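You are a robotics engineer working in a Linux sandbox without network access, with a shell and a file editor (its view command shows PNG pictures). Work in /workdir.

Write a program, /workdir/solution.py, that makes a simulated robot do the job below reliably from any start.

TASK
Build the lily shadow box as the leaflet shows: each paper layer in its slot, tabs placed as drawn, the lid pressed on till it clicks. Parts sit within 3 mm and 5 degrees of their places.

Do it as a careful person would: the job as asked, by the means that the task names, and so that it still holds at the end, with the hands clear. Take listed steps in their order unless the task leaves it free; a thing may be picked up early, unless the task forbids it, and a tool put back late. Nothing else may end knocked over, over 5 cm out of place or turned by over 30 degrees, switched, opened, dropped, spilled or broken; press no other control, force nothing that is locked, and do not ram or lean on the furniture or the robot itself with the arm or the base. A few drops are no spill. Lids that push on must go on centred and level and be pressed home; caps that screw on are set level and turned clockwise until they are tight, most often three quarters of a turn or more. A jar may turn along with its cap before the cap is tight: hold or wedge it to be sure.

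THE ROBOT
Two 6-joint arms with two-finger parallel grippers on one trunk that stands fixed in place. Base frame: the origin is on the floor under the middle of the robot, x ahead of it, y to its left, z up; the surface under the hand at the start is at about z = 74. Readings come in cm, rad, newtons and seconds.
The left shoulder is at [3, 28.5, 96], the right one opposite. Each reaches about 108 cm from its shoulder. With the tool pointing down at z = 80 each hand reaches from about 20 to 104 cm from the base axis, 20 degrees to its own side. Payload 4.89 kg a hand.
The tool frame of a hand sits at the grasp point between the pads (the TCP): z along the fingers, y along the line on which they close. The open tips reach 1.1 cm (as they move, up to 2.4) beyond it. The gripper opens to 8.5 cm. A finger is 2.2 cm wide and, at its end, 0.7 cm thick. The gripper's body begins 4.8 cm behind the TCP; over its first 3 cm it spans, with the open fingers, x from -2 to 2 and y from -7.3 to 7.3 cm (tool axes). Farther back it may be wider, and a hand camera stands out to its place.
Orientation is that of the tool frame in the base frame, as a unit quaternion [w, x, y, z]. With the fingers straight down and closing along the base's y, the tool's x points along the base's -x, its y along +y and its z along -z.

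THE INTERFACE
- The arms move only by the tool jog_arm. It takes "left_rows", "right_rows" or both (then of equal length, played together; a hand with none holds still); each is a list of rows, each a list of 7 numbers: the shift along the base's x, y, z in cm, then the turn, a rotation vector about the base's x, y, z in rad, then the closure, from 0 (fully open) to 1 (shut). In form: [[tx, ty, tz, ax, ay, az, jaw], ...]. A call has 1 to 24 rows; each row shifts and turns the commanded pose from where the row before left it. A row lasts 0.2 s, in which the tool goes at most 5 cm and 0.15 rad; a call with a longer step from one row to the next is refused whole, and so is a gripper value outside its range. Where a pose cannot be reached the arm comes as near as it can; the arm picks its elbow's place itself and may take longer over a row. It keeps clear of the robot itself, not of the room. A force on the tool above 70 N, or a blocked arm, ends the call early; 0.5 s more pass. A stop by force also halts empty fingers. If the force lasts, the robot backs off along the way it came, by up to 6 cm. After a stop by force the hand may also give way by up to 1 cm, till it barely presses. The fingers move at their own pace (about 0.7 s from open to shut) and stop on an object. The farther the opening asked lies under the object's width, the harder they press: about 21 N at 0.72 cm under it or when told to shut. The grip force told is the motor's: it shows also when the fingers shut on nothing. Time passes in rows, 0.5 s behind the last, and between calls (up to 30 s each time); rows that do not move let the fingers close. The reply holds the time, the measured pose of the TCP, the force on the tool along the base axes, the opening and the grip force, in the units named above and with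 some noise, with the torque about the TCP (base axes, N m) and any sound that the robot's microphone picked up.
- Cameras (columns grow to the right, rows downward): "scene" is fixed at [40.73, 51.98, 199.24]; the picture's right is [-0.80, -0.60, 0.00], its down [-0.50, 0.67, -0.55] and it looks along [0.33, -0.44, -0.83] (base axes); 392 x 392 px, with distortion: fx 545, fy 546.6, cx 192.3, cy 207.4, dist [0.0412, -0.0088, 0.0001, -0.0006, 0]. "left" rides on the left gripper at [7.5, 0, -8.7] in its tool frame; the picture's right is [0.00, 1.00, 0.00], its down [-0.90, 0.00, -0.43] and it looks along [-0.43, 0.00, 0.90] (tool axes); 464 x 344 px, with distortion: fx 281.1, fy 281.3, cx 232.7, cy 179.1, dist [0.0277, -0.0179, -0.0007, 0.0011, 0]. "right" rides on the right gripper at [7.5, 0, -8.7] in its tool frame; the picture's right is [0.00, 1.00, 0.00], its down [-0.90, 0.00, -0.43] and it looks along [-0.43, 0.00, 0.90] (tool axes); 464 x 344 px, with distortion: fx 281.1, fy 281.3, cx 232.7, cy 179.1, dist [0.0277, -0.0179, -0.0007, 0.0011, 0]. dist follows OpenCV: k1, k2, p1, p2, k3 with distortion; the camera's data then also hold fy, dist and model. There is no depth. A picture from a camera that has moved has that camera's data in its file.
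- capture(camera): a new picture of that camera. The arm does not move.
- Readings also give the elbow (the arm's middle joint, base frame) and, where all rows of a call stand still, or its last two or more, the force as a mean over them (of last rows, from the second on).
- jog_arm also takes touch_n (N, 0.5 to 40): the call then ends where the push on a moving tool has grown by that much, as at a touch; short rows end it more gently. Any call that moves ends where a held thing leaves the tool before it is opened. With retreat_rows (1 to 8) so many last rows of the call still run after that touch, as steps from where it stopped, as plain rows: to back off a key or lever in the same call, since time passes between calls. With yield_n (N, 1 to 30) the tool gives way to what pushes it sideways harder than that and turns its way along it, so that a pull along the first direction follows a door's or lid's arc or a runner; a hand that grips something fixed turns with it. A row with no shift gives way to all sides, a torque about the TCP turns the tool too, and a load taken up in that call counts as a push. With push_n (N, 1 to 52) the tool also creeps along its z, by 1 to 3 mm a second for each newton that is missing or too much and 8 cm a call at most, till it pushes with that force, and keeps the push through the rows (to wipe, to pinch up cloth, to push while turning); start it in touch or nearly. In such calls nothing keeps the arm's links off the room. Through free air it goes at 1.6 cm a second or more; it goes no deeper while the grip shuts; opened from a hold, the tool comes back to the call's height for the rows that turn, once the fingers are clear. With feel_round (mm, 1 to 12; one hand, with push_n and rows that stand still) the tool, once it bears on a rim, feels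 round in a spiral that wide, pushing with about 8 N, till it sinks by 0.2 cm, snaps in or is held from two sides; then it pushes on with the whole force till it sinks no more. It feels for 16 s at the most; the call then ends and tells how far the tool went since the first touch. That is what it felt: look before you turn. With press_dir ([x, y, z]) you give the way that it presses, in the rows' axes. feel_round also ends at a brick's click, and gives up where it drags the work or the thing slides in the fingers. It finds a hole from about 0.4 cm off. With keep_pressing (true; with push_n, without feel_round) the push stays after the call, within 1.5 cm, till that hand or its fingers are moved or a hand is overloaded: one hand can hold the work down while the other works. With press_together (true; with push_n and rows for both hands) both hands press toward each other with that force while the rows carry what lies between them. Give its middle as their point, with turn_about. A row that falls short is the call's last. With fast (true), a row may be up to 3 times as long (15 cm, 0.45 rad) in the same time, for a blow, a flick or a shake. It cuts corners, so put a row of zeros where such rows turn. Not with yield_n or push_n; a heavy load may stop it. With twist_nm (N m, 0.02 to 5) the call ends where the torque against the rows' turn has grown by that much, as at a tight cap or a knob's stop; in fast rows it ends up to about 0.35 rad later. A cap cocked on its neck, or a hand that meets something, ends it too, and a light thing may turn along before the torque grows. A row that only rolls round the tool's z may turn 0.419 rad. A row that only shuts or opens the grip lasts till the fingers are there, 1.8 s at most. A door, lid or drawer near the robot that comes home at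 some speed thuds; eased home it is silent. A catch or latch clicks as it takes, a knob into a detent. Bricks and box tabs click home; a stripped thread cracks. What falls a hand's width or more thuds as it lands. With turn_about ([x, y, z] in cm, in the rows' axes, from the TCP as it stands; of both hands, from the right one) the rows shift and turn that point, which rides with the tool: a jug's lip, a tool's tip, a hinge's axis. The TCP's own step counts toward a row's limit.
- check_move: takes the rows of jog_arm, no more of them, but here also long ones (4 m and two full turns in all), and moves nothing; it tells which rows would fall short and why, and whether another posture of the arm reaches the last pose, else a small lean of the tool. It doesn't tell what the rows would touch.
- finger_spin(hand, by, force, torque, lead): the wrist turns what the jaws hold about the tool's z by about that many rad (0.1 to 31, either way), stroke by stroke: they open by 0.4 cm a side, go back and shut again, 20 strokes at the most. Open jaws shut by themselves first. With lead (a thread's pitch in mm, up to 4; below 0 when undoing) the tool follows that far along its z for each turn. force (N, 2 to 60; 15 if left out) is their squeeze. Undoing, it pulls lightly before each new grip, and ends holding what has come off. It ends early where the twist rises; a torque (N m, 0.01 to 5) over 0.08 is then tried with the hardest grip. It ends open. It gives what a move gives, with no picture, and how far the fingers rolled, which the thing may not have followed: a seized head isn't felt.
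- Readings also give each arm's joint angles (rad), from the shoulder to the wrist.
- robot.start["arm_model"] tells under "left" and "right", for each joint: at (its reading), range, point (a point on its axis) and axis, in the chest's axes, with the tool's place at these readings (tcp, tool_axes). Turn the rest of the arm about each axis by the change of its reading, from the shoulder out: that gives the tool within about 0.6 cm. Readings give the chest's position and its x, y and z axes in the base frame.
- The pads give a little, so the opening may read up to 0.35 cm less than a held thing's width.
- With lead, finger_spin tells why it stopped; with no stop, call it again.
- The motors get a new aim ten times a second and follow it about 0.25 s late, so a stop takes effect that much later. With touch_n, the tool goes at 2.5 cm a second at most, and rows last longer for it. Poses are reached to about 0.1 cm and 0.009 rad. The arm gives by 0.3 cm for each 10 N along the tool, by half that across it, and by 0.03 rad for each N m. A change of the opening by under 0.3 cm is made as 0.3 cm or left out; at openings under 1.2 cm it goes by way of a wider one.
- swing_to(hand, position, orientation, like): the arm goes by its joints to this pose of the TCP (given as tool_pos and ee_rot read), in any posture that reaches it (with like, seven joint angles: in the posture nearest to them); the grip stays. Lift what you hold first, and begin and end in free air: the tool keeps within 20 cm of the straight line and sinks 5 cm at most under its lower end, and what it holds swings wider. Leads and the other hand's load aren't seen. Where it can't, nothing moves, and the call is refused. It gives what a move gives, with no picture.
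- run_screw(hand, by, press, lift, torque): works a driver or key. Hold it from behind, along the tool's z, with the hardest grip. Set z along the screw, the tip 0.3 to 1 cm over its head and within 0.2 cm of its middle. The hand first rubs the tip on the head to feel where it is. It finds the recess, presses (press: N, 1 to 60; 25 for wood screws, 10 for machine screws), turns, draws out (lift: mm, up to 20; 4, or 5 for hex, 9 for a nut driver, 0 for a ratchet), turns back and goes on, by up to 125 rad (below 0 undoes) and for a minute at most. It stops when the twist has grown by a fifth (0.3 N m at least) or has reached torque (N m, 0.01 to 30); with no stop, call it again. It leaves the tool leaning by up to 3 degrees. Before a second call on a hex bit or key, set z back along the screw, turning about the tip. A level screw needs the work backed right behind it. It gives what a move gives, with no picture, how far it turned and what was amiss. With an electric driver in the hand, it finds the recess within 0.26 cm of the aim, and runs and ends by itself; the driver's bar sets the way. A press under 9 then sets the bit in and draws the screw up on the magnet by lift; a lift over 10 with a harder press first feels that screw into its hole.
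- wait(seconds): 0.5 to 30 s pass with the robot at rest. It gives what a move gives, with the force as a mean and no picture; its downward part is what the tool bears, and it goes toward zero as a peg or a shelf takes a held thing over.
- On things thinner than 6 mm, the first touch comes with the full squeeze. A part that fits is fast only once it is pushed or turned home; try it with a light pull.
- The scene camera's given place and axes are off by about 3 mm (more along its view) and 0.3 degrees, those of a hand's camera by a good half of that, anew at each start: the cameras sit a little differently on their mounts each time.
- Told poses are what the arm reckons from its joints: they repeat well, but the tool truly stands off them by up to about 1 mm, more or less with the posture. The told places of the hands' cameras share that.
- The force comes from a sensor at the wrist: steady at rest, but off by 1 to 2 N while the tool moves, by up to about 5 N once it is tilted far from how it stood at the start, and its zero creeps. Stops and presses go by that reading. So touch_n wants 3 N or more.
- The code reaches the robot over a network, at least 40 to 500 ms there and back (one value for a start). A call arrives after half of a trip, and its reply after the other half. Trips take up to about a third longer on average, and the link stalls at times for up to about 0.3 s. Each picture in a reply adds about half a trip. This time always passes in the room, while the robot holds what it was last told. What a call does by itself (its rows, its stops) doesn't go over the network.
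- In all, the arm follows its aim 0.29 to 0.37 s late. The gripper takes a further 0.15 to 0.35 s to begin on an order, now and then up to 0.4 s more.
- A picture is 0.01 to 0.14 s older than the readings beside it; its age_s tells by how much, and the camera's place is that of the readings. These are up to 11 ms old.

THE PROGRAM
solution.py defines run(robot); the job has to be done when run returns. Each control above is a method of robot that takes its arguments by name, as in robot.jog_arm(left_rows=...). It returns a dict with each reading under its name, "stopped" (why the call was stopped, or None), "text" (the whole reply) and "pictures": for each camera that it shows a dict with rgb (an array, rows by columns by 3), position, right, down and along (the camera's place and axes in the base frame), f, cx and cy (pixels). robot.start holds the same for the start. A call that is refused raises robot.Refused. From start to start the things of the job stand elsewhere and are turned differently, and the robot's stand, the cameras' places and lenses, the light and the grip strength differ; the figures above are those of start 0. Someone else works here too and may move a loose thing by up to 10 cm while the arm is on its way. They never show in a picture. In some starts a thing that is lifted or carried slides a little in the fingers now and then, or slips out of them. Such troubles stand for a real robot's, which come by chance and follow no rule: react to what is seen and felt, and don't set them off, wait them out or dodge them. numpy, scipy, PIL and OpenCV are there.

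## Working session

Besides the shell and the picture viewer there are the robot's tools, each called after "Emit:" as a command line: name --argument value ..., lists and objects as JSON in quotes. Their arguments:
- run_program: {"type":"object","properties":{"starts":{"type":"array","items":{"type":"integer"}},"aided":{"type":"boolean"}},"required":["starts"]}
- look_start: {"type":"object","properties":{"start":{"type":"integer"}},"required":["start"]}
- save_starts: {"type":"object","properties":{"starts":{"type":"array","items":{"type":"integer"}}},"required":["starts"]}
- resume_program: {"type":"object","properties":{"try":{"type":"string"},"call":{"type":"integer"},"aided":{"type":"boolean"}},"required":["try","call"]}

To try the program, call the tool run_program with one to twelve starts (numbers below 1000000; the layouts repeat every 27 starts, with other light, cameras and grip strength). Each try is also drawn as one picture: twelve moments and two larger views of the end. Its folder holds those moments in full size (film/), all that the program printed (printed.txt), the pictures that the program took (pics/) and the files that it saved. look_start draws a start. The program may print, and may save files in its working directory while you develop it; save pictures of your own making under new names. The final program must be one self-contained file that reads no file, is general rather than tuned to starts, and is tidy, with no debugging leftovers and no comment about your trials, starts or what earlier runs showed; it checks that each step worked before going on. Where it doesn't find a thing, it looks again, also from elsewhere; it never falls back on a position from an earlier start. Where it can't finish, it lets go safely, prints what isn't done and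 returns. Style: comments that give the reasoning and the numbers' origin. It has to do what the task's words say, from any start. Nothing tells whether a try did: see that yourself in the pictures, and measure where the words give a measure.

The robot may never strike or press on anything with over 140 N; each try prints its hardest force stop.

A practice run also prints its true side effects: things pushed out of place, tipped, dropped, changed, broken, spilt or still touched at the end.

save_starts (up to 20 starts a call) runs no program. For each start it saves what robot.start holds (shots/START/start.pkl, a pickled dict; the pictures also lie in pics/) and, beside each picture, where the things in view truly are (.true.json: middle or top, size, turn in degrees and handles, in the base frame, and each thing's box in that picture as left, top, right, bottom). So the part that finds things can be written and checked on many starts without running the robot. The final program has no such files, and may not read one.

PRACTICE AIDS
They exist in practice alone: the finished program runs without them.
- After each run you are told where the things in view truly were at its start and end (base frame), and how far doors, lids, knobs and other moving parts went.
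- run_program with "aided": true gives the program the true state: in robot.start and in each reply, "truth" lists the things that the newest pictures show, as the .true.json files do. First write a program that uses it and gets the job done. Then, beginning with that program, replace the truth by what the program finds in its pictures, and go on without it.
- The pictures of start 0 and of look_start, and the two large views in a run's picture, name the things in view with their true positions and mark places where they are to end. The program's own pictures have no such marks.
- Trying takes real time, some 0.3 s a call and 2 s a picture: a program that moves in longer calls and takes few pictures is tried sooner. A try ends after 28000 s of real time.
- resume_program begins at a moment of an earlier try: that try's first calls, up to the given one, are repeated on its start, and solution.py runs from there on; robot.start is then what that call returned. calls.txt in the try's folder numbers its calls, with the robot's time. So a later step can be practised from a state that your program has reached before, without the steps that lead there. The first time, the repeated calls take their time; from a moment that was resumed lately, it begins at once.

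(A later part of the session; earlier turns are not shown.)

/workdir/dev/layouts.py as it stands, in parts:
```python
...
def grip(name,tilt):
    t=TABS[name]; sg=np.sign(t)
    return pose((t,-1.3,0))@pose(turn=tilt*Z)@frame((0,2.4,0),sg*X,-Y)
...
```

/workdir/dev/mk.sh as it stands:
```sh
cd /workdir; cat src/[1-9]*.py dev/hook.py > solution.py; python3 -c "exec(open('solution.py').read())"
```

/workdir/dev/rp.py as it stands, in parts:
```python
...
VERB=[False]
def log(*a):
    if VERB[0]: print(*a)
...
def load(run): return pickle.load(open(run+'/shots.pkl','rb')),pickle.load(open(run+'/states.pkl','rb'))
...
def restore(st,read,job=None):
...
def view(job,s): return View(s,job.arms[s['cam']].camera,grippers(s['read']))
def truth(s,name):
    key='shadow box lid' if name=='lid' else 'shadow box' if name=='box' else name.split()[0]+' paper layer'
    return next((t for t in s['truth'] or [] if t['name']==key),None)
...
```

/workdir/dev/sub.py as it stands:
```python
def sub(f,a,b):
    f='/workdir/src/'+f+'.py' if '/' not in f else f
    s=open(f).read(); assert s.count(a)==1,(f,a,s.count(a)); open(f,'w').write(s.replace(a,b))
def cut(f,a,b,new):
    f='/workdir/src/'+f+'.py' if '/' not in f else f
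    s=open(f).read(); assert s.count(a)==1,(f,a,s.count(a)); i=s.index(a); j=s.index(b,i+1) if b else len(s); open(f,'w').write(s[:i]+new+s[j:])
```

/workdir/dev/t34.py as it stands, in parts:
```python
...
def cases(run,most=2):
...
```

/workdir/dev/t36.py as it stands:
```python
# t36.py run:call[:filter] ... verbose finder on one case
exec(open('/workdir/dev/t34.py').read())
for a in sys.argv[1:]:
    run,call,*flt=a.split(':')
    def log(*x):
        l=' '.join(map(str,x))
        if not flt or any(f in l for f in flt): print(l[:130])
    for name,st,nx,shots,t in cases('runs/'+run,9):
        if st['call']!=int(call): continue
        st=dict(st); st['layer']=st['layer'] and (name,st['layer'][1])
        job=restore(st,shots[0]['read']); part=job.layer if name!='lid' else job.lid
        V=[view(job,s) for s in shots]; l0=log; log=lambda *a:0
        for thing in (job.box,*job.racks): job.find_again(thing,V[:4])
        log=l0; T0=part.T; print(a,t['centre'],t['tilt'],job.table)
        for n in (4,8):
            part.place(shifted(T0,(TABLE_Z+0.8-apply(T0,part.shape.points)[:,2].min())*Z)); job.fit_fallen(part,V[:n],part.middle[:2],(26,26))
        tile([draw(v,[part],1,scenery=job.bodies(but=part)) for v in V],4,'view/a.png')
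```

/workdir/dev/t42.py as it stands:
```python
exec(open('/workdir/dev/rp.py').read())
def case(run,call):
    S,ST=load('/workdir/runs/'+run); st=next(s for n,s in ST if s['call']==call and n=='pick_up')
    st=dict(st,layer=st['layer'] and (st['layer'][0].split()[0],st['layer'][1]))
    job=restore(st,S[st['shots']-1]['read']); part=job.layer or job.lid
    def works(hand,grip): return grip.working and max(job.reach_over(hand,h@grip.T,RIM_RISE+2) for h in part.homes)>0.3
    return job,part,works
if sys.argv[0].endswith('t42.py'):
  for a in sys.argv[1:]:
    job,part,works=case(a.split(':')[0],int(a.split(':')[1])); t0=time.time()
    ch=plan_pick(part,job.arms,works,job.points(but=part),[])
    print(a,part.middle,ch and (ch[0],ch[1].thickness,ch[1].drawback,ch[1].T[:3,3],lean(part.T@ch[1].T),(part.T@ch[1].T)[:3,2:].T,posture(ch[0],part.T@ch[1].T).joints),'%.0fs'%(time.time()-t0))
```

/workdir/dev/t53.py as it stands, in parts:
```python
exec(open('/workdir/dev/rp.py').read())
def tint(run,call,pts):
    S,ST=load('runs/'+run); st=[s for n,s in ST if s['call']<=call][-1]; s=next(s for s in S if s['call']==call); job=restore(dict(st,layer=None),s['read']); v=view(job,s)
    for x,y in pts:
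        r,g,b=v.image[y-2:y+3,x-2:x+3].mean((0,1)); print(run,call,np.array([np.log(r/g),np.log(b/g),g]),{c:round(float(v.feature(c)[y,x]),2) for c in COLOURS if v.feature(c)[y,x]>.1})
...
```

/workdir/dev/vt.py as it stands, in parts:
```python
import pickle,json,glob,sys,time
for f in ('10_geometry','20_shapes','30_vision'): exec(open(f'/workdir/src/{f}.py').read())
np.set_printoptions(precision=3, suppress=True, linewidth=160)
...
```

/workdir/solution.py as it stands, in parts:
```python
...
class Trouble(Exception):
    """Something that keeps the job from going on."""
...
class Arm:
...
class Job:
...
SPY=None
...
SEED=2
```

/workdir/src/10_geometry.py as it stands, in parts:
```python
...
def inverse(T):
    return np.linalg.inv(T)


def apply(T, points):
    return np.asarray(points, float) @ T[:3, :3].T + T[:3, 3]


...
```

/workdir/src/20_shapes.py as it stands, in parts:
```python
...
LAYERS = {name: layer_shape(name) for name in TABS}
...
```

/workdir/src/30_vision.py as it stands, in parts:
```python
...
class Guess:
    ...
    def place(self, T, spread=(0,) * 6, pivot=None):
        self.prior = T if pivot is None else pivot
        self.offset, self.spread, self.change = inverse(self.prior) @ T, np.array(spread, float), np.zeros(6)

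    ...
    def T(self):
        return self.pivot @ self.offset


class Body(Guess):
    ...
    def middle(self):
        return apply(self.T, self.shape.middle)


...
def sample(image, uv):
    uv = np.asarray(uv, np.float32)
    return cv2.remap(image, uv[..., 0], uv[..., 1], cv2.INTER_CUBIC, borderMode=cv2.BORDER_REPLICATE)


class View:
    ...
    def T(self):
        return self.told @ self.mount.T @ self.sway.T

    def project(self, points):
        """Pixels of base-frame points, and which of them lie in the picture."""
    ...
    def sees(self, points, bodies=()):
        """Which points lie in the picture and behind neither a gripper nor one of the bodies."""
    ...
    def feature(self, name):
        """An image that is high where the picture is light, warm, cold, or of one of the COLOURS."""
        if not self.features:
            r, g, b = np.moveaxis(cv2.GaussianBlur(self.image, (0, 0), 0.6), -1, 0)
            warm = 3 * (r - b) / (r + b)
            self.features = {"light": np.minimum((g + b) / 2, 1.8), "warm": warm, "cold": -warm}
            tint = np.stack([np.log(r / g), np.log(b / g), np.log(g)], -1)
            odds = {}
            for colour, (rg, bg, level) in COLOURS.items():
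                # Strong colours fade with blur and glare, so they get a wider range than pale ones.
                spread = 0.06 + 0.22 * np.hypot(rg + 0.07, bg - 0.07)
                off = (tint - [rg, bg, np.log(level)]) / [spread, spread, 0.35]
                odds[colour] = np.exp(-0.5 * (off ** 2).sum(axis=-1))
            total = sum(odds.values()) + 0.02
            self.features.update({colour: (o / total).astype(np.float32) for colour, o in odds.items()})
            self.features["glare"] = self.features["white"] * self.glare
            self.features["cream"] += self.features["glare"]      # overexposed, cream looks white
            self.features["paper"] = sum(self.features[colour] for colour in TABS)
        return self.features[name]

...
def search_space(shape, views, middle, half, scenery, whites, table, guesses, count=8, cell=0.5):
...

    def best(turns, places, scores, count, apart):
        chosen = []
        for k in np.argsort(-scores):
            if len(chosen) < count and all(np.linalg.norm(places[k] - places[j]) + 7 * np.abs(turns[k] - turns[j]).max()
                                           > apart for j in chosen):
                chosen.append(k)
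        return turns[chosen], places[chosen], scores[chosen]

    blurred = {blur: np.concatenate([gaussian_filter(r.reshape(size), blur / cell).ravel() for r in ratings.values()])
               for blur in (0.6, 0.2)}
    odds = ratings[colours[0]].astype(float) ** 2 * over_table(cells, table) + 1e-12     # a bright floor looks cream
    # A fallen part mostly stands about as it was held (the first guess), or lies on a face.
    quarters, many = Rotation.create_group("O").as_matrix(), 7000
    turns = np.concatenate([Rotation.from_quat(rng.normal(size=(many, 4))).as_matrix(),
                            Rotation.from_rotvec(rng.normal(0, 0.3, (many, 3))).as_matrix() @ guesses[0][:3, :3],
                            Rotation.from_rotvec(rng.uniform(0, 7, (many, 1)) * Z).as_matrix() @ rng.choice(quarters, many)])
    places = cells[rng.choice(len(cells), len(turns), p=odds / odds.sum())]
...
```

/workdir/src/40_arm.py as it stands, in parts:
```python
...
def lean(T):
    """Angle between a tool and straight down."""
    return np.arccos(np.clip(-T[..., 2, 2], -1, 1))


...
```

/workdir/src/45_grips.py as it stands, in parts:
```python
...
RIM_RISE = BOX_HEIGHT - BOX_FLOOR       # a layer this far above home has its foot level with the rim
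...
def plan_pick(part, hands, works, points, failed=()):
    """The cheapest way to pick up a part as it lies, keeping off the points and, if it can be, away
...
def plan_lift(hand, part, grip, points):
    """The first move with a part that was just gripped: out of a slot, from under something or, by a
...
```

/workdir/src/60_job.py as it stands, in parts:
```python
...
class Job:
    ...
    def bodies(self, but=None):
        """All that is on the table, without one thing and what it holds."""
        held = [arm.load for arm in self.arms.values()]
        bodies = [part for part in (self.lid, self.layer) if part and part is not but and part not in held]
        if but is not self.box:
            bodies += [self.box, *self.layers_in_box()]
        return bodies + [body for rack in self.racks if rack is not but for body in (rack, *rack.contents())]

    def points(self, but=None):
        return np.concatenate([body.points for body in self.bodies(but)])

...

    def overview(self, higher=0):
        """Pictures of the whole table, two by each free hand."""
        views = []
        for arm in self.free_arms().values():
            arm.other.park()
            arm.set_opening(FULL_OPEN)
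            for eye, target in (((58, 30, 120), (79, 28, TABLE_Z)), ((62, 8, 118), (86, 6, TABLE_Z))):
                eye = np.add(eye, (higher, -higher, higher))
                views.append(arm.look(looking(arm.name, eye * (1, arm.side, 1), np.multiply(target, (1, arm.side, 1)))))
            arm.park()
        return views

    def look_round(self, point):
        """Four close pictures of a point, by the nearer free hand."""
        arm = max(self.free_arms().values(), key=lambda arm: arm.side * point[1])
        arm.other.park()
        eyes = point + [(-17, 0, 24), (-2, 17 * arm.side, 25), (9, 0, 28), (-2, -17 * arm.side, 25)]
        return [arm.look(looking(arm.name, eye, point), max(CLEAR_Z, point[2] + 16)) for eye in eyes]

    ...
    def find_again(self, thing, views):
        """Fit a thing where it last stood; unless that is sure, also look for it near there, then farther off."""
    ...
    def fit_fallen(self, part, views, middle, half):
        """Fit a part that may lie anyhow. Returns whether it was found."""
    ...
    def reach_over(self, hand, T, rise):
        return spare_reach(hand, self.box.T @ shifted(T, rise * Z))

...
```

View /workdir/view/a.png

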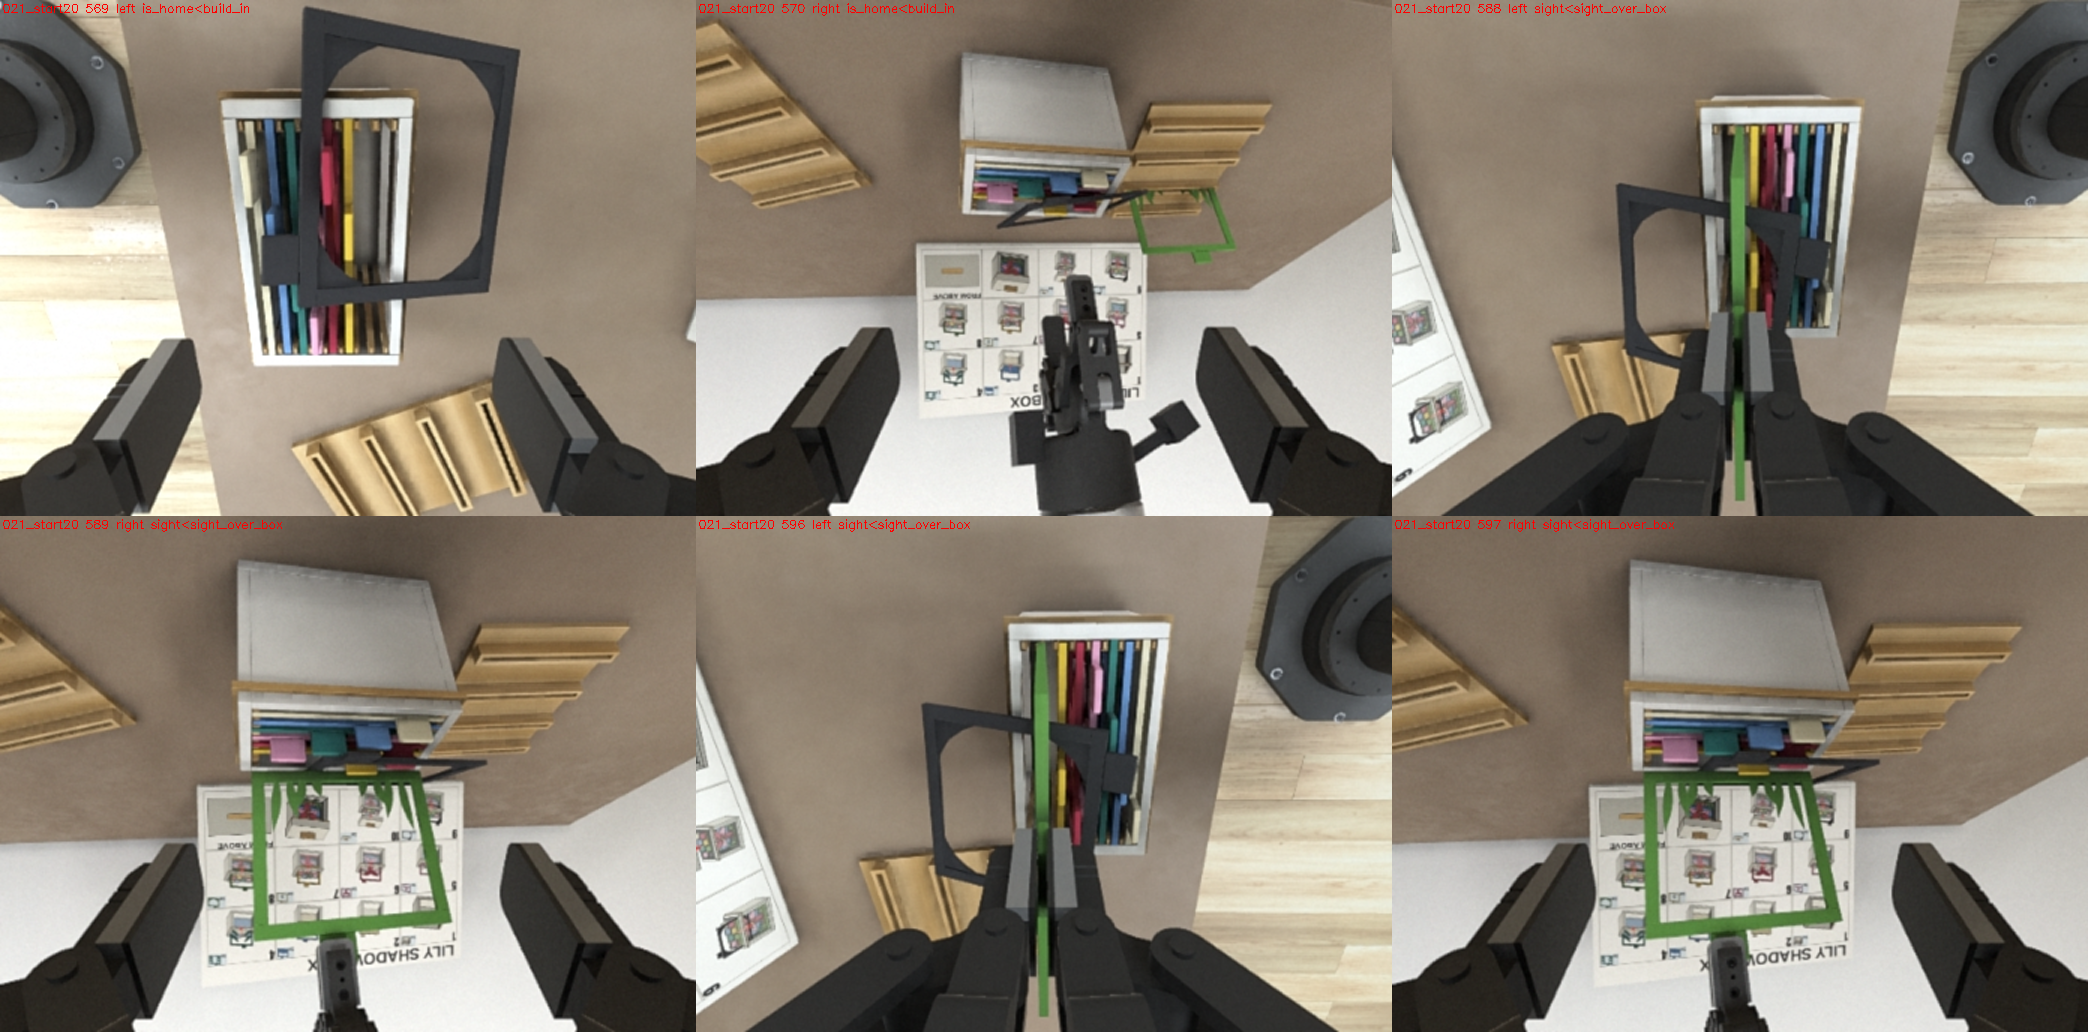

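```bash
cd /workdir; cat > dev/t54.py <<'E'
# pixel tints of cream, white, wood and table over recorded runs
exec(open('/workdir/dev/rp.py').read())
rng=np.random.default_rng(0); D={k:[] for k in ('cream','white','wood','table')}
def take(v,P,ok,k,run,n=12):
    P=P[ok]
    if not len(P): return
    P=P[rng.permutation(len(P))[:n]]; uv=v.project(P)[0]
    c=sample(cv2.GaussianBlur(v.image,(0,0),.6),uv[None])[0]; gl=v.glare[uv[:,1].astype(int),uv[:,0].astype(int)]
    for (r,g,b),o in zip(np.maximum(c,.02),gl): D[k].append((np.log(r/g),np.log(b/g),np.log(g),o,run))
for ri,run in enumerate(sys.argv[2:]):
    S,ST=load(run)
    for i,s in enumerate(S):
        sts=[x for n,x in ST if x['call']<=s['call']]
        if not sts or not s['truth'] or not s['tag'].startswith(('overview','look_round')) or i>90 : continue
        st=sts[-1]; job=restore(dict(st,layer=None),s['read']); v=view(job,s); tr={t['name']:t for t in s['truth']}
        if 'shadow box' in tr and np.linalg.norm(np.subtract(tr['shadow box']['centre'],job.box.middle))>1: continue
        sc=job.bodies(); eye=v.T[:3,3]
        free=lambda P:np.all([np.linalg.norm(np.cross(np.array(t['centre'])-eye,(P-eye)/np.linalg.norm(P-eye,axis=1,keepdims=True)),axis=1)>10 for t in s['truth'] if t['name']=='shadow box lid' or st['layer'] and t['name'].startswith(st['layer'][0].split()[0])]+[np.ones(len(P),bool)],axis=0)
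        P=np.column_stack([rng.uniform(job.table[0]+2,95,300),rng.uniform(-55,55,300),np.full(300,74.)]); take(v,P,v.sees(P,sc)&free(P),'table',ri)
        P=apply(job.box.T,[(x,4.45,z) for x in (-5,0,5) for z in (2,6,10)]+[(sx*7.55,y,z) for sx in (1,-1) for y in (-2,2) for z in (2,6,10)]+[(x,y*4.1,12.85) for x in (-5,0,5) for y in (1,-1)]); take(v,P,v.sees(P,sc)&free(P),'white',ri,6)
        for r in job.racks:
            P=apply(r.T,[(x,y,.85) for x in (-5,0,5) for y in (-10.7,-6,0,6,-7.5,-1.5,1.5)]); take(v,P,v.sees(P,sc)&free(P),'wood',ri,4)
        t=tr.get('cream paper layer')
        if t and 'cream' not in st['built']:
            P=np.array(t['centre'])+rng.normal(0,.15,(6,3))-.4*Z*(t['tilt']<45); uv=v.project(P[:1])[0][0].astype(int)
            if v.project(P)[1].all() and v.image[max(uv[1]-4,0):uv[1]+5,max(uv[0]-4,0):uv[0]+5,1].std()<.05: take(v,P,v.sees(P,[b for b in sc if b.shape is not LAYERS['cream']]),'cream',ri,3)
pickle.dump(D,open(sys.argv[1],'wb'))
E
export OMP_NUM_THREADS=1; python3 dev/t54.py /tmp/d1.pkl runs/017_* runs/018_* runs/019_* & python3 dev/t54.py /tmp/d2.pkl runs/020_* runs/021_*; wait; cat > dev/t55.py <<'E'
import pickle,numpy as np,cv2
np.set_printoptions(precision=2,suppress=True,linewidth=200)
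A,B=[pickle.load(open(f'/tmp/d{k}.pkl','rb')) for k in (1,2)]; D={k:np.array(A[k]+B[k],float) for k in A}
im=np.full((500,1500,3),255,np.uint8); col=dict(table=(90,90,90),wood=(0,140,255),white=(255,80,0),cream=(0,0,255))
for k in ('table','wood','white','cream'):
    d=D[k]; print(k,len(d),'glare %.2f'%d[:,3].mean(),*[np.quantile(d[d[:,3]==0,j],[.03,.25,.5,.75,.97]) for j in range(3)])
    for p in d[np.random.permutation(len(d))[:1500]]:
        for j,(a,b,sb) in enumerate(((0,1,600),(1,2,220),(0,2,220))): cv2.circle(im,(int(250+500*j+p[a]*600),int(250-p[b]*sb)),1+int(p[3]),col[k],-1)
cv2.imwrite('view/a.png',im)
E
python3 dev/t55.py
```

```text
table 14991 glare 0.00 [-0.03 -0.01 -0.    0.01  0.03] [-0.04 -0.01  0.    0.01  0.04] [-0.4  -0.1   0.01  0.09  0.22]
wood 5868 glare 0.05 [-0.01  0.04  0.06  0.09  0.13] [-0.29 -0.23 -0.19 -0.16  0.  ] [-0.51 -0.14  0.02  0.18  0.36]
white 5224 glare 0.19 [-0.13 -0.11 -0.09 -0.08 -0.05] [0.05 0.08 0.09 0.12 0.15] [-0.1   0.14  0.27  0.42  0.63]
cream 1120 glare 0.47 [-0.13 -0.12 -0.1  -0.08  0.01] [-0.1  -0.01  0.01  0.04  0.08] [0.06 0.4  0.49 0.58 0.71]
```

View /workdir/view/a.png

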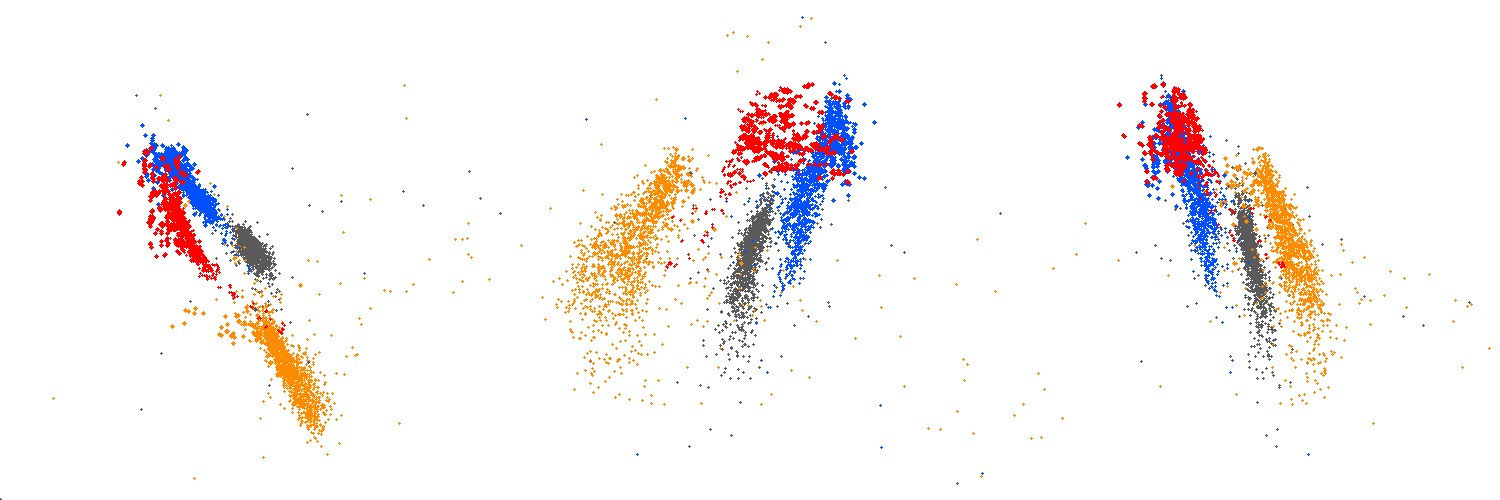

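```bash
cd /workdir; python3 - <<'E'
exec(open('dev/sub.py').read())
sub('30_vision',"""            self.features["cream"] += self.features["glare"]      # overexposed, cream looks white
""","""            # Overexposed, cream looks white. In the shade the table's light makes it warmer as it gets darker.
            off = np.linalg.norm(tint[..., :2] - (-0.035, -0.075) - tint[..., 2:] * (-0.1, 0.13), axis=-1) / 0.035
            shaded = (np.exp(-0.5 * off ** 2) * (g > 1)).astype(np.float32)
            self.features["cream"] = np.maximum(self.features["cream"] + self.features["glare"], shaded)
""")
E
cat dev/ft.sh; sed -n 1,40p dev/t34.py | cut -c1-220; export OMP_NUM_THREADS=1; python3 dev/t36.py 021_start22:120 021_start24:191 | cut -c1-110; python3 - <<'E'
import pickle
for r in ('021_start22','021_start24'): print([(n,s['call']) for n,s in pickle.load(open(f'/workdir/runs/{r}/states.pkl','rb')) if n=='find_fallen'])
E
```

```text
cd /workdir; export OMP_NUM_THREADS=1 OPENBLAS_NUM_THREADS=1; ls -d "$@" | xargs -P2 -n1 python3 dev/t34.py 2>&1 | sort > /tmp/ft.txt
echo "cases $(wc -l < /tmp/ft.txt)  overview ok $(cut -d'|' -f2 /tmp/ft.txt | grep -c ok)  all ok $(cut -d'|' -f3 /tmp/ft.txt | grep -c ok)"; grep -vE '\| ok.*\| ok' /tmp/ft.txt
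# offline finder test on recorded find_fallen calls
exec(open('/workdir/dev/rp.py').read())
if os.environ.get('PATCH'): exec(open(os.environ['PATCH']).read())
def cases(run,most=2):
    S,ST=load(run); seen={}
    for i,(n,st) in enumerate(ST):
        if n!='find_fallen': continue
        k=st['shots']
        if len(S)<k+8: continue
        name=st['layer'][0].split()[0] if st['layer'] else 'lid'
        t=next((truth(s,name) for s in S[k:k+8][::-1] if truth(s,name)),None)
        if not t: continue
        key=(name,*np.round(np.array(t['centre'])/2)); seen[key]=seen.get(key,0)+1
        if seen[key]>most: continue
        nx=ST[i+1][1] if i+1<len(ST) else st
        yield name,st,nx,S[k:k+8],t
def evaluate(run):
    out=[]
    for name,st,nx,shots,t in cases(run,1):
        st=dict(st); st['layer']=st['layer'] and (name,st['layer'][1])
        job=restore(st,shots[0]['read']); part=job.layer if name!='lid' else job.lid
        V=[view(job,s) for s in shots]
        for thing in (job.box,*job.racks): job.find_again(thing,V[:4])
        T0=part.T; row='%s %3d %-6s tilt %3d'%(run[5:],st['call'],name,t['tilt'])
        for n in (4,8):
            part.place(shifted(T0,(TABLE_Z+0.8-apply(T0,part.shape.points)[:,2].min())*Z)); t0=time.time(); LAST.clear()
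            ok=job.fit_fallen(part,V[:n],part.middle[:2],(26,26))
            e=np.linalg.norm(part.middle-t['centre']); tilt=np.degrees(np.arccos(np.clip(part.T[2,2 if name=='lid' else 1],-1,1)))
            good=ok and e<0.55 and abs(tilt-t['tilt'])<5
            row+=' | %-5s e %.1f tilt %3d %s %.1fs'%('ok' if good else 'WRONG' if ok else 'miss',e,tilt,LAST.get('f',''),time.time()-t0)
        print(row,flush=True)
LAST={}
def log(*a):
    if VERB[0]: print(*a)
    if a[0]=='  fallen': LAST['f']=a[2]
if sys.argv[0].endswith('t34.py'):
    for run in sys.argv[1:]: evaluate(run)
[('find_fallen', 79), ('find_fallen', 118)]
[('find_fallen', 30), ('find_fallen', 56), ('find_fallen', 96), ('find_fallen', 189)]
```

```bash
cd /workdir; export OMP_NUM_THREADS=1; python3 dev/t36.py 021_start22:118 021_start24:189 | cut -c1-110
```

```text
021_start22:118 [68.2, 6.2, 89.8] 44 (np.float64(58.5), np.float64(-60.5), np.float64(65.5))
  in slot? cream 5 0.17 sup 0.58 [69.9   5.87 81.78]
     cand 0.54 sup 0.60 seen 477 overlap 0.0 False [70.34  6.87 82.21]
     cand 0.49 sup 0.40 seen 274 overlap 0.0 False [70.55  4.94 82.28]
     cand 0.49 sup 0.67 seen 587 overlap 0.0 True [69.28  6.37 86.95]
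     cand 0.48 sup 0.65 seen 464 overlap 0.0 False [70.5   5.79 82.  ]
     cand 0.48 sup 0.73 seen 636 overlap 0.0 False [69.31  5.08 86.  ]
     cand 0.47 sup 0.46 seen 345 overlap 0.0 False [70.52  5.45 82.4 ]
     cand 0.47 sup 0.62 seen 520 overlap 0.0 False [69.89  6.58 84.25]
     cand 0.47 sup 0.61 seen 532 overlap 0.0 False [69.09  7.81 86.5 ]
     cand 0.02 sup 0.26 seen 209 overlap 0.0 False [66.77  6.08 78.99]
     cand 0.02 sup 0.27 seen 215 overlap 0.0 False [66.89  6.03 79.  ]
  fallen cream 1.15 sup 0.67 [69.28  6.37 86.95] [69.28  6.37 86.95]
  in slot? cream 5 0.05 sup 0.35 [69.94  5.76 81.82]
     cand 0.54 sup 0.82 seen 2040 overlap 0.0 True [68.29  6.16 89.63]
     cand 0.49 sup 0.63 seen 1551 overlap 0.0 True [68.54  5.3  88.55]
     cand 0.47 sup 0.59 seen 1557 overlap 0.0 True [68.26  6.19 89.81]
     cand 0.45 sup 0.44 seen 1077 overlap 0.0 True [68.45  4.56 89.63]
     cand 0.45 sup 0.49 seen 1232 overlap 0.0 True [68.31  4.47 90.34]
     cand 0.44 sup 0.43 seen 1008 overlap 0.0 True [68.48  7.49 89.13]
     cand 0.42 sup 0.63 seen 1590 overlap 0.0 True [68.46  5.24 88.72]
     cand 0.41 sup 0.51 seen 1271 overlap 0.0 True [68.24  5.44 90.22]
     cand 0.27 sup 0.56 seen 573 overlap 0.0 False [68.06  5.51 81.23]
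     cand 0.25 sup 0.54 seen 462 overlap 0.0 False [68.19  5.62 79.55]
  fallen cream 1.36 sup 0.82 [68.29  6.16 89.63] [68.29  6.16 89.63]
021_start24:189 [78.7, -5.0, 80.7] 10 (np.float64(58.5), np.float64(-62.5), np.float64(65.5))
  in slot? cream 14 0.06 sup 0.56 [75.42  4.04 81.54]
     cand 0.59 sup 0.72 seen 125 overlap 0.0 False [106.36  24.37  81.72]
     cand 0.59 sup 0.58 seen 103 overlap 0.0 False [106.43  24.51  81.59]
     cand 0.55 sup 0.40 seen 65 overlap 0.0 True [104.68  23.9   80.45]
     cand 0.55 sup 0.44 seen 35 overlap 0.0 True [104.5   29.17  80.09]
     cand 0.55 sup 0.41 seen 83 overlap 0.0 False [106.16  23.95  81.44]
     cand 0.55 sup 0.43 seen 89 overlap 0.0 False [105.4   23.69  80.26]
     cand 0.54 sup 0.37 seen 69 overlap 0.0 True [105.75  23.45  81.65]
     cand 0.54 sup 0.34 seen 66 overlap 0.0 True [104.63  25.05  80.48]
     cand 0.22 sup 0.44 seen 297 overlap 0.0 True [77.27 -4.37 81.45]
     cand -0.00 sup 0.72 seen 432 overlap 0.0 False [68.96  3.85 83.27]
  fallen cream 0.96 sup 0.40 [104.68  23.9   80.45] [104.68  23.9   80.45]
  in slot? cream 15 0.03 sup 0.52 [75.4   4.21 81.64]
     cand 0.72 sup 0.94 seen 1868 overlap 0.0 True [78.51 -4.99 80.9 ]
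     cand 0.61 sup 0.53 seen 1078 overlap 0.0 True [78.5  -4.98 80.24]
     cand 0.59 sup 0.60 seen 123 overlap 0.0 False [105.26  24.56  79.31]
     cand 0.57 sup 0.59 seen 110 overlap 0.0 False [106.11  25.01  81.8 ]
     cand 0.56 sup 0.64 seen 1282 overlap 0.0 False [78.58 -4.98 79.49]
     cand 0.56 sup 0.49 seen 123 overlap 0.0 True [102.86  26.38  83.76]
     cand 0.54 sup 0.47 seen 85 overlap 0.0 True [104.41  24.62  82.53]
     cand 0.54 sup 0.34 seen 707 overlap 0.0 True [78.77 -5.17 80.64]
     cand 0.25 sup 0.40 seen 717 overlap 0.0 True [78.12 -4.69 81.07]
     cand 0.00 sup 0.72 seen 1325 overlap 0.1 True [67.99  4.12 82.35]
  fallen cream 1.66 sup 0.94 [78.51 -4.99 80.9 ] [78.51 -4.99 80.9 ]
```

```bash
cd /workdir; python3 - <<'E'
exec(open('dev/sub.py').read())
cut('30_vision',"    def best(turns, places, scores, count, apart):","    blurred = {",'''    def best(turns, places, scores, count, apart):
        """So many distinct poses at one spot, and half as many elsewhere, as a spot may only look right."""
        chosen = []
        for k in np.argsort(-scores):
            away = np.linalg.norm(places[chosen] - places[k], axis=1)
            unlike = away + 7 * np.abs(turns[chosen] - turns[k]).max(axis=(1, 2))
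            if len(chosen) < 1.5 * count and (away < 12).sum() < count and (unlike > apart).all():
                chosen.append(k)
        return turns[chosen], places[chosen], scores[chosen]

''')
E
export OMP_NUM_THREADS=1; python3 dev/t36.py 021_start24:189 | head -17 | cut -c1-110;  timeout 560 sh dev/ft.sh runs/020_start1[23479] runs/020_start2* runs/021_start2[2456] > /tmp/ft0.txt 2>&1; cat /tmp/ft0.txt
```

```text
021_start24:189 [78.7, -5.0, 80.7] 10 (np.float64(58.5), np.float64(-62.5), np.float64(65.5))
  in slot? cream 14 0.06 sup 0.56 [75.42  4.04 81.54]
     cand 0.60 sup 0.63 seen 109 overlap 0.0 False [106.79  24.33  81.57]
     cand 0.58 sup 0.46 seen 88 overlap 0.0 False [106.    23.86  80.98]
     cand 0.58 sup 0.31 seen 74 overlap 0.0 False [104.17  23.98  80.36]
     cand 0.58 sup 0.44 seen 113 overlap 0.0 False [104.66  22.41  80.52]
     cand 0.57 sup 0.45 seen 102 overlap 0.0 False [105.99  23.93  80.84]
     cand 0.56 sup 0.65 seen 117 overlap 0.0 False [106.52  22.74  81.45]
     cand 0.56 sup 0.65 seen 117 overlap 0.0 False [106.27  22.74  81.66]
     cand 0.56 sup 0.47 seen 294 overlap 0.0 False [79.11 -4.15 80.73]
     cand 0.55 sup 0.46 seen 113 overlap 0.0 False [106.29  22.71  80.21]
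     cand 0.52 sup 0.48 seen 314 overlap 0.0 True [79.02 -4.25 80.82]
     cand 0.49 sup 0.55 seen 369 overlap 0.0 False [77.57 -4.67 80.18]
     cand 0.48 sup 0.47 seen 326 overlap 0.0 True [77.38 -4.55 80.69]
     cand 0.22 sup 0.39 seen 256 overlap 0.0 True [76.98 -4.43 81.71]
     cand -0.00 sup 0.82 seen 679 overlap 0.0 True [67.84  4.09 82.93]
  fallen cream 1.00 sup 0.48 [79.02 -4.25 80.82] [79.02 -4.25 80.82]
cases 53  overview ok 47  all ok 53
020_start13 662 yellow tilt 100 | WRONG e 10.1 tilt  39 1.03 sup 0.65 2.0s | ok    e 0.2 tilt 100 1.83 sup 0.94 3.6s
020_start14 148 blue   tilt   3 | WRONG e 0.8 tilt   1 1.46 sup 0.80 1.5s | ok    e 0.2 tilt   2 1.69 sup 0.87 3.0s
020_start20 150 cream  tilt   7 | WRONG e 1.6 tilt 173 1.42 sup 0.90 2.0s | ok    e 0.1 tilt   6 1.53 sup 0.94 3.8s
020_start20 368 teal   tilt  19 | WRONG e 0.8 tilt  20 1.23 sup 0.92 2.0s | ok    e 0.1 tilt  18 1.21 sup 0.85 3.6s
021_start22 118 cream  tilt  44 | WRONG e 1.3 tilt  36 1.14 sup 0.67 2.5s | ok    e 0.2 tilt  44 1.38 sup 0.86 5.6s
021_start24 189 cream  tilt  10 | miss  e 1.7 tilt   0 1.00 sup 0.48 2.7s | ok    e 0.3 tilt   9 1.63 sup 0.94 4.4s
```

```bash
cd /workdir; grep -h "lift cost" runs/02[01]_*/log.txt | awk '{print $4}' | sort -n | tr '\n' ' '; echo; awk '$1>=519 && $1<=545' runs/021_start20/log.txt | grep -v cand | cut -c1-150; cat > dev/t56.py <<'E'
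# find, then plan the pick, on recorded find_fallen calls
exec(open('/workdir/dev/t34.py').read())
for a in sys.argv[1:]:
    run,call=a.split(':')
    for name,st,nx,shots,t in cases('runs/'+run,9):
        if st['call']!=int(call): continue
        st=dict(st); st['layer']=st['layer'] and (name,st['layer'][1])
        job=restore(st,shots[0]['read']); part=job.layer if name!='lid' else job.lid; V=[view(job,s) for s in shots]
        for thing in (job.box,*job.racks): job.find_again(thing,V[:4])
        job.fit_fallen(part,V,part.middle[:2],(26,26))
        def works(hand,grip): return grip.working and max(job.reach_over(hand,h@grip.T,RIM_RISE+2) for h in part.homes)>0.3
        c,h,g=plan_pick(part,job.arms,works,job.points(but=part),[])
        print(a,part.middle,'%.1f'%c,h,g and (g.thickness,g.drawback,g.T[:3,3],'%.2f'%lean(part.T@g.T)))
        VERB[0]=True; plan_lift(h,part,g,job.points(but=part)); VERB[0]=False
E
OMP_NUM_THREADS=1 python3 dev/t56.py 021_start22:118 021_start24:189
```

```text
0.0 0.0 0.0 0.0 0.0 0.0 0.0 0.0 0.0 0.0 0.0 0.0 0.0 0.0 0.0 0.0 0.0 0.0 0.0 0.0 0.0 0.0 0.0 0.0 0.0 0.0 0.0 0.0 0.0 0.0 0.0 0.0 0.0 0.0 0.0 0.0 0.0 0.0 0.0 0.0 0.0 0.0 0.0 0.0 0.0 0.0 0.0 0.0 0.0 0.0 0.0 0.0 0.0 0.0 0.0 0.0 0.0 0.0 0.0 0.0 0.0 0.0 0.0 0.0 0.0 0.0 0.0 0.0 0.0 0.0 0.0 0.0 0.0 0.0 0.0 0.0 0.0 0.0 0.0 0.0 0.0 0.0 0.0 0.0 0.0 0.0 0.0 0.0 0.0 0.0 0.0 0.0 0.0 0.0 0.0 0.0 0.0 0.0 0.0 0.0 0.0 0.0 0.0 0.0 0.0 0.1 0.2 0.2 0.2 0.2 0.2 0.7 1.6 1.9 7.2 9.9 
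519   in slot? yellow 2 0.00 sup 0.22 ERR [-9.79 29.61  4.65] tilt 0/72
519   fallen yellow 1.68 sup 0.81 [ 84.07 -29.71  77.14] ERR [-0.13 -0.01  0.04] tilt 71/72
519   pick yellow right thick 0.9 drawback 3.8 cost 6.2 [ 6.15 -5.63 -2.42] lean 0.07
524   confirm yellow 0.98 374 [ 0.04 -0.07 -0.07  0.01 -0.   -0.  ] ERR [-0.03 -0.01  0.08] tilt 72/72
527   lift cost 9.9 [-3.78  3.6   0.78 -0.15  0.01  0.02]
527   lift [-3.59  4.32  2.02] [-0.15  0.01  0.02] 0.89
528   hand over [ 78.5   0.  101. ] lean 0.49 0.84 to 0.4 0.0 True
535       TRUTH rack right [82.5, -30.4, 75.1] -> [80.8, -30.1, 75.1] -67.0 0
536   sight yellow 0 0.91 [] [-0.1   0.03 -0.11 -0.    0.    0.  ] ERR [-0.03  0.01  0.13] tilt 48/48
021_start22:118 [68.29  6.15 89.64] 1.3 left (0.4, np.int64(0), array([3.9, 1.1, 0. ]), '0.77')
  lift cost 0.0 [ 0.   0.   2.5 -0.   0.   0. ]
021_start24:189 [78.51 -4.99 80.9 ] 6.3 left (0.4, 2, array([-3.3, -1. ,  0. ]), '0.17')
  lift cost 0.2 [-0.   -1.77  1.77  0.   -0.    0.  ]
```

```bash
cd /workdir; cat > dev/t57.py <<'E'
exec(open('/workdir/dev/t42.py').read())
for a in sys.argv[1:]:
    job,part,works=case(a.split(':')[0],int(a.split(':')[1])); t0=time.time(); points=job.points(but=part)
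    c,h,g=plan_pick(part,job.arms,works,points,[]); VERB[0]=True; print(a,part.middle,h,g.T[:3,3])
    for k in range(4):
        T=plan_lift(h,part,g,points); part.place(T@inverse(g.T))
    VERB[0]=False; print('%.0fs'%(time.time()-t0))
E
grep -E "lift cost ([1-9])" runs/02[01]_*/log.txt runs/019*/log.txt | cut -c1-70; OMP_NUM_THREADS=1 python3 dev/t57.py 021_start20:519
```

```text
runs/020_start12/log.txt:273   lift cost 1.9 [-0.58  0.75  0.38  0.11 
runs/020_start14/log.txt:448   lift cost 1.6 [ 3.54  0.    3.54 -0.   
runs/021_start19/log.txt:441   lift cost 7.2 [ 1.13  0.73  6.04  0.52 
runs/021_start20/log.txt:527   lift cost 9.9 [-3.78  3.6   0.78 -0.15 
021_start20:519 [ 84.07 -29.71  77.14] right [ 6.15 -5.63 -2.42]
  lift cost 12.6 [-0.05 -0.12  8.42 -0.17  0.22  0.05]
  lift cost 0.2 [ 0.  0.  1. -0.  0.  0.]
  lift cost 0.2 [-1.25  1.25  1.77 -0.    0.    0.  ]
  lift cost 0.0 [ 0.   0.   2.5 -0.   0.   0. ]
8s
```

```bash
cd /workdir; cat > dev/drop2.py <<'E'
# ---- practice harness: lets go of one part again and again on its way to the box, then ends the job ----
_jog=Arm.jog; _hob=Job.hold_over_box; _go=Job.go; _bi=Job.build_in; _ff=Job.find_fallen
DROP=dict(armed=False,rng=None,count=0)
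def hob(self,arm,T):
    DROP['armed']=arm.load.name==TARGET and DROP['count']<MOST
    try: return _hob(self,arm,T)
    finally: DROP['armed']=False
def jog(self,rows,**o):
    D=DROP
    if D['rng'] is None: D['rng']=np.random.default_rng(int(abs(SPY.start['left_tool_pos'][0]*1e2+SPY.start['pictures']['left']['rgb'].sum()))+SEED)
    if D['armed'] and self.load and len(rows)>3:
        D['armed']=False; D['count']+=1
        rows=np.array(rows,float); way=np.cumsum(np.linalg.norm(rows[:,:3],axis=1))
        k=int(np.argmax(way>=way[-1]*min(D['rng'].uniform(.3,1.08),1)))+1
        _jog(self,rows[:k],**o)
        self.closure=float(np.clip(1-(self.width+3)/8.5,0,1)); _jog(self,np.zeros((1,6))); self.closure=1.0
        load,self.load=self.load,None; _jog(self,np.zeros((1,6))); self.load=load
        log('TEST DROP',load.name,self.T[:3,3],'width',self.width)
        raise Lost
    return _jog(self,rows,**o)
def bi(self,name):
    _bi(self,name)
    if name==TARGET: raise Trouble('practice ends, drops %d'%DROP['count'])
Arm.jog=jog; Job.hold_over_box=hob; Job.build_in=bi
E
sh dev/mk.sh; (cat dev/drop2.py; echo "SEED=1; TARGET='cream'; MOST=4") >> solution.py
```

```text
(no output)
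```

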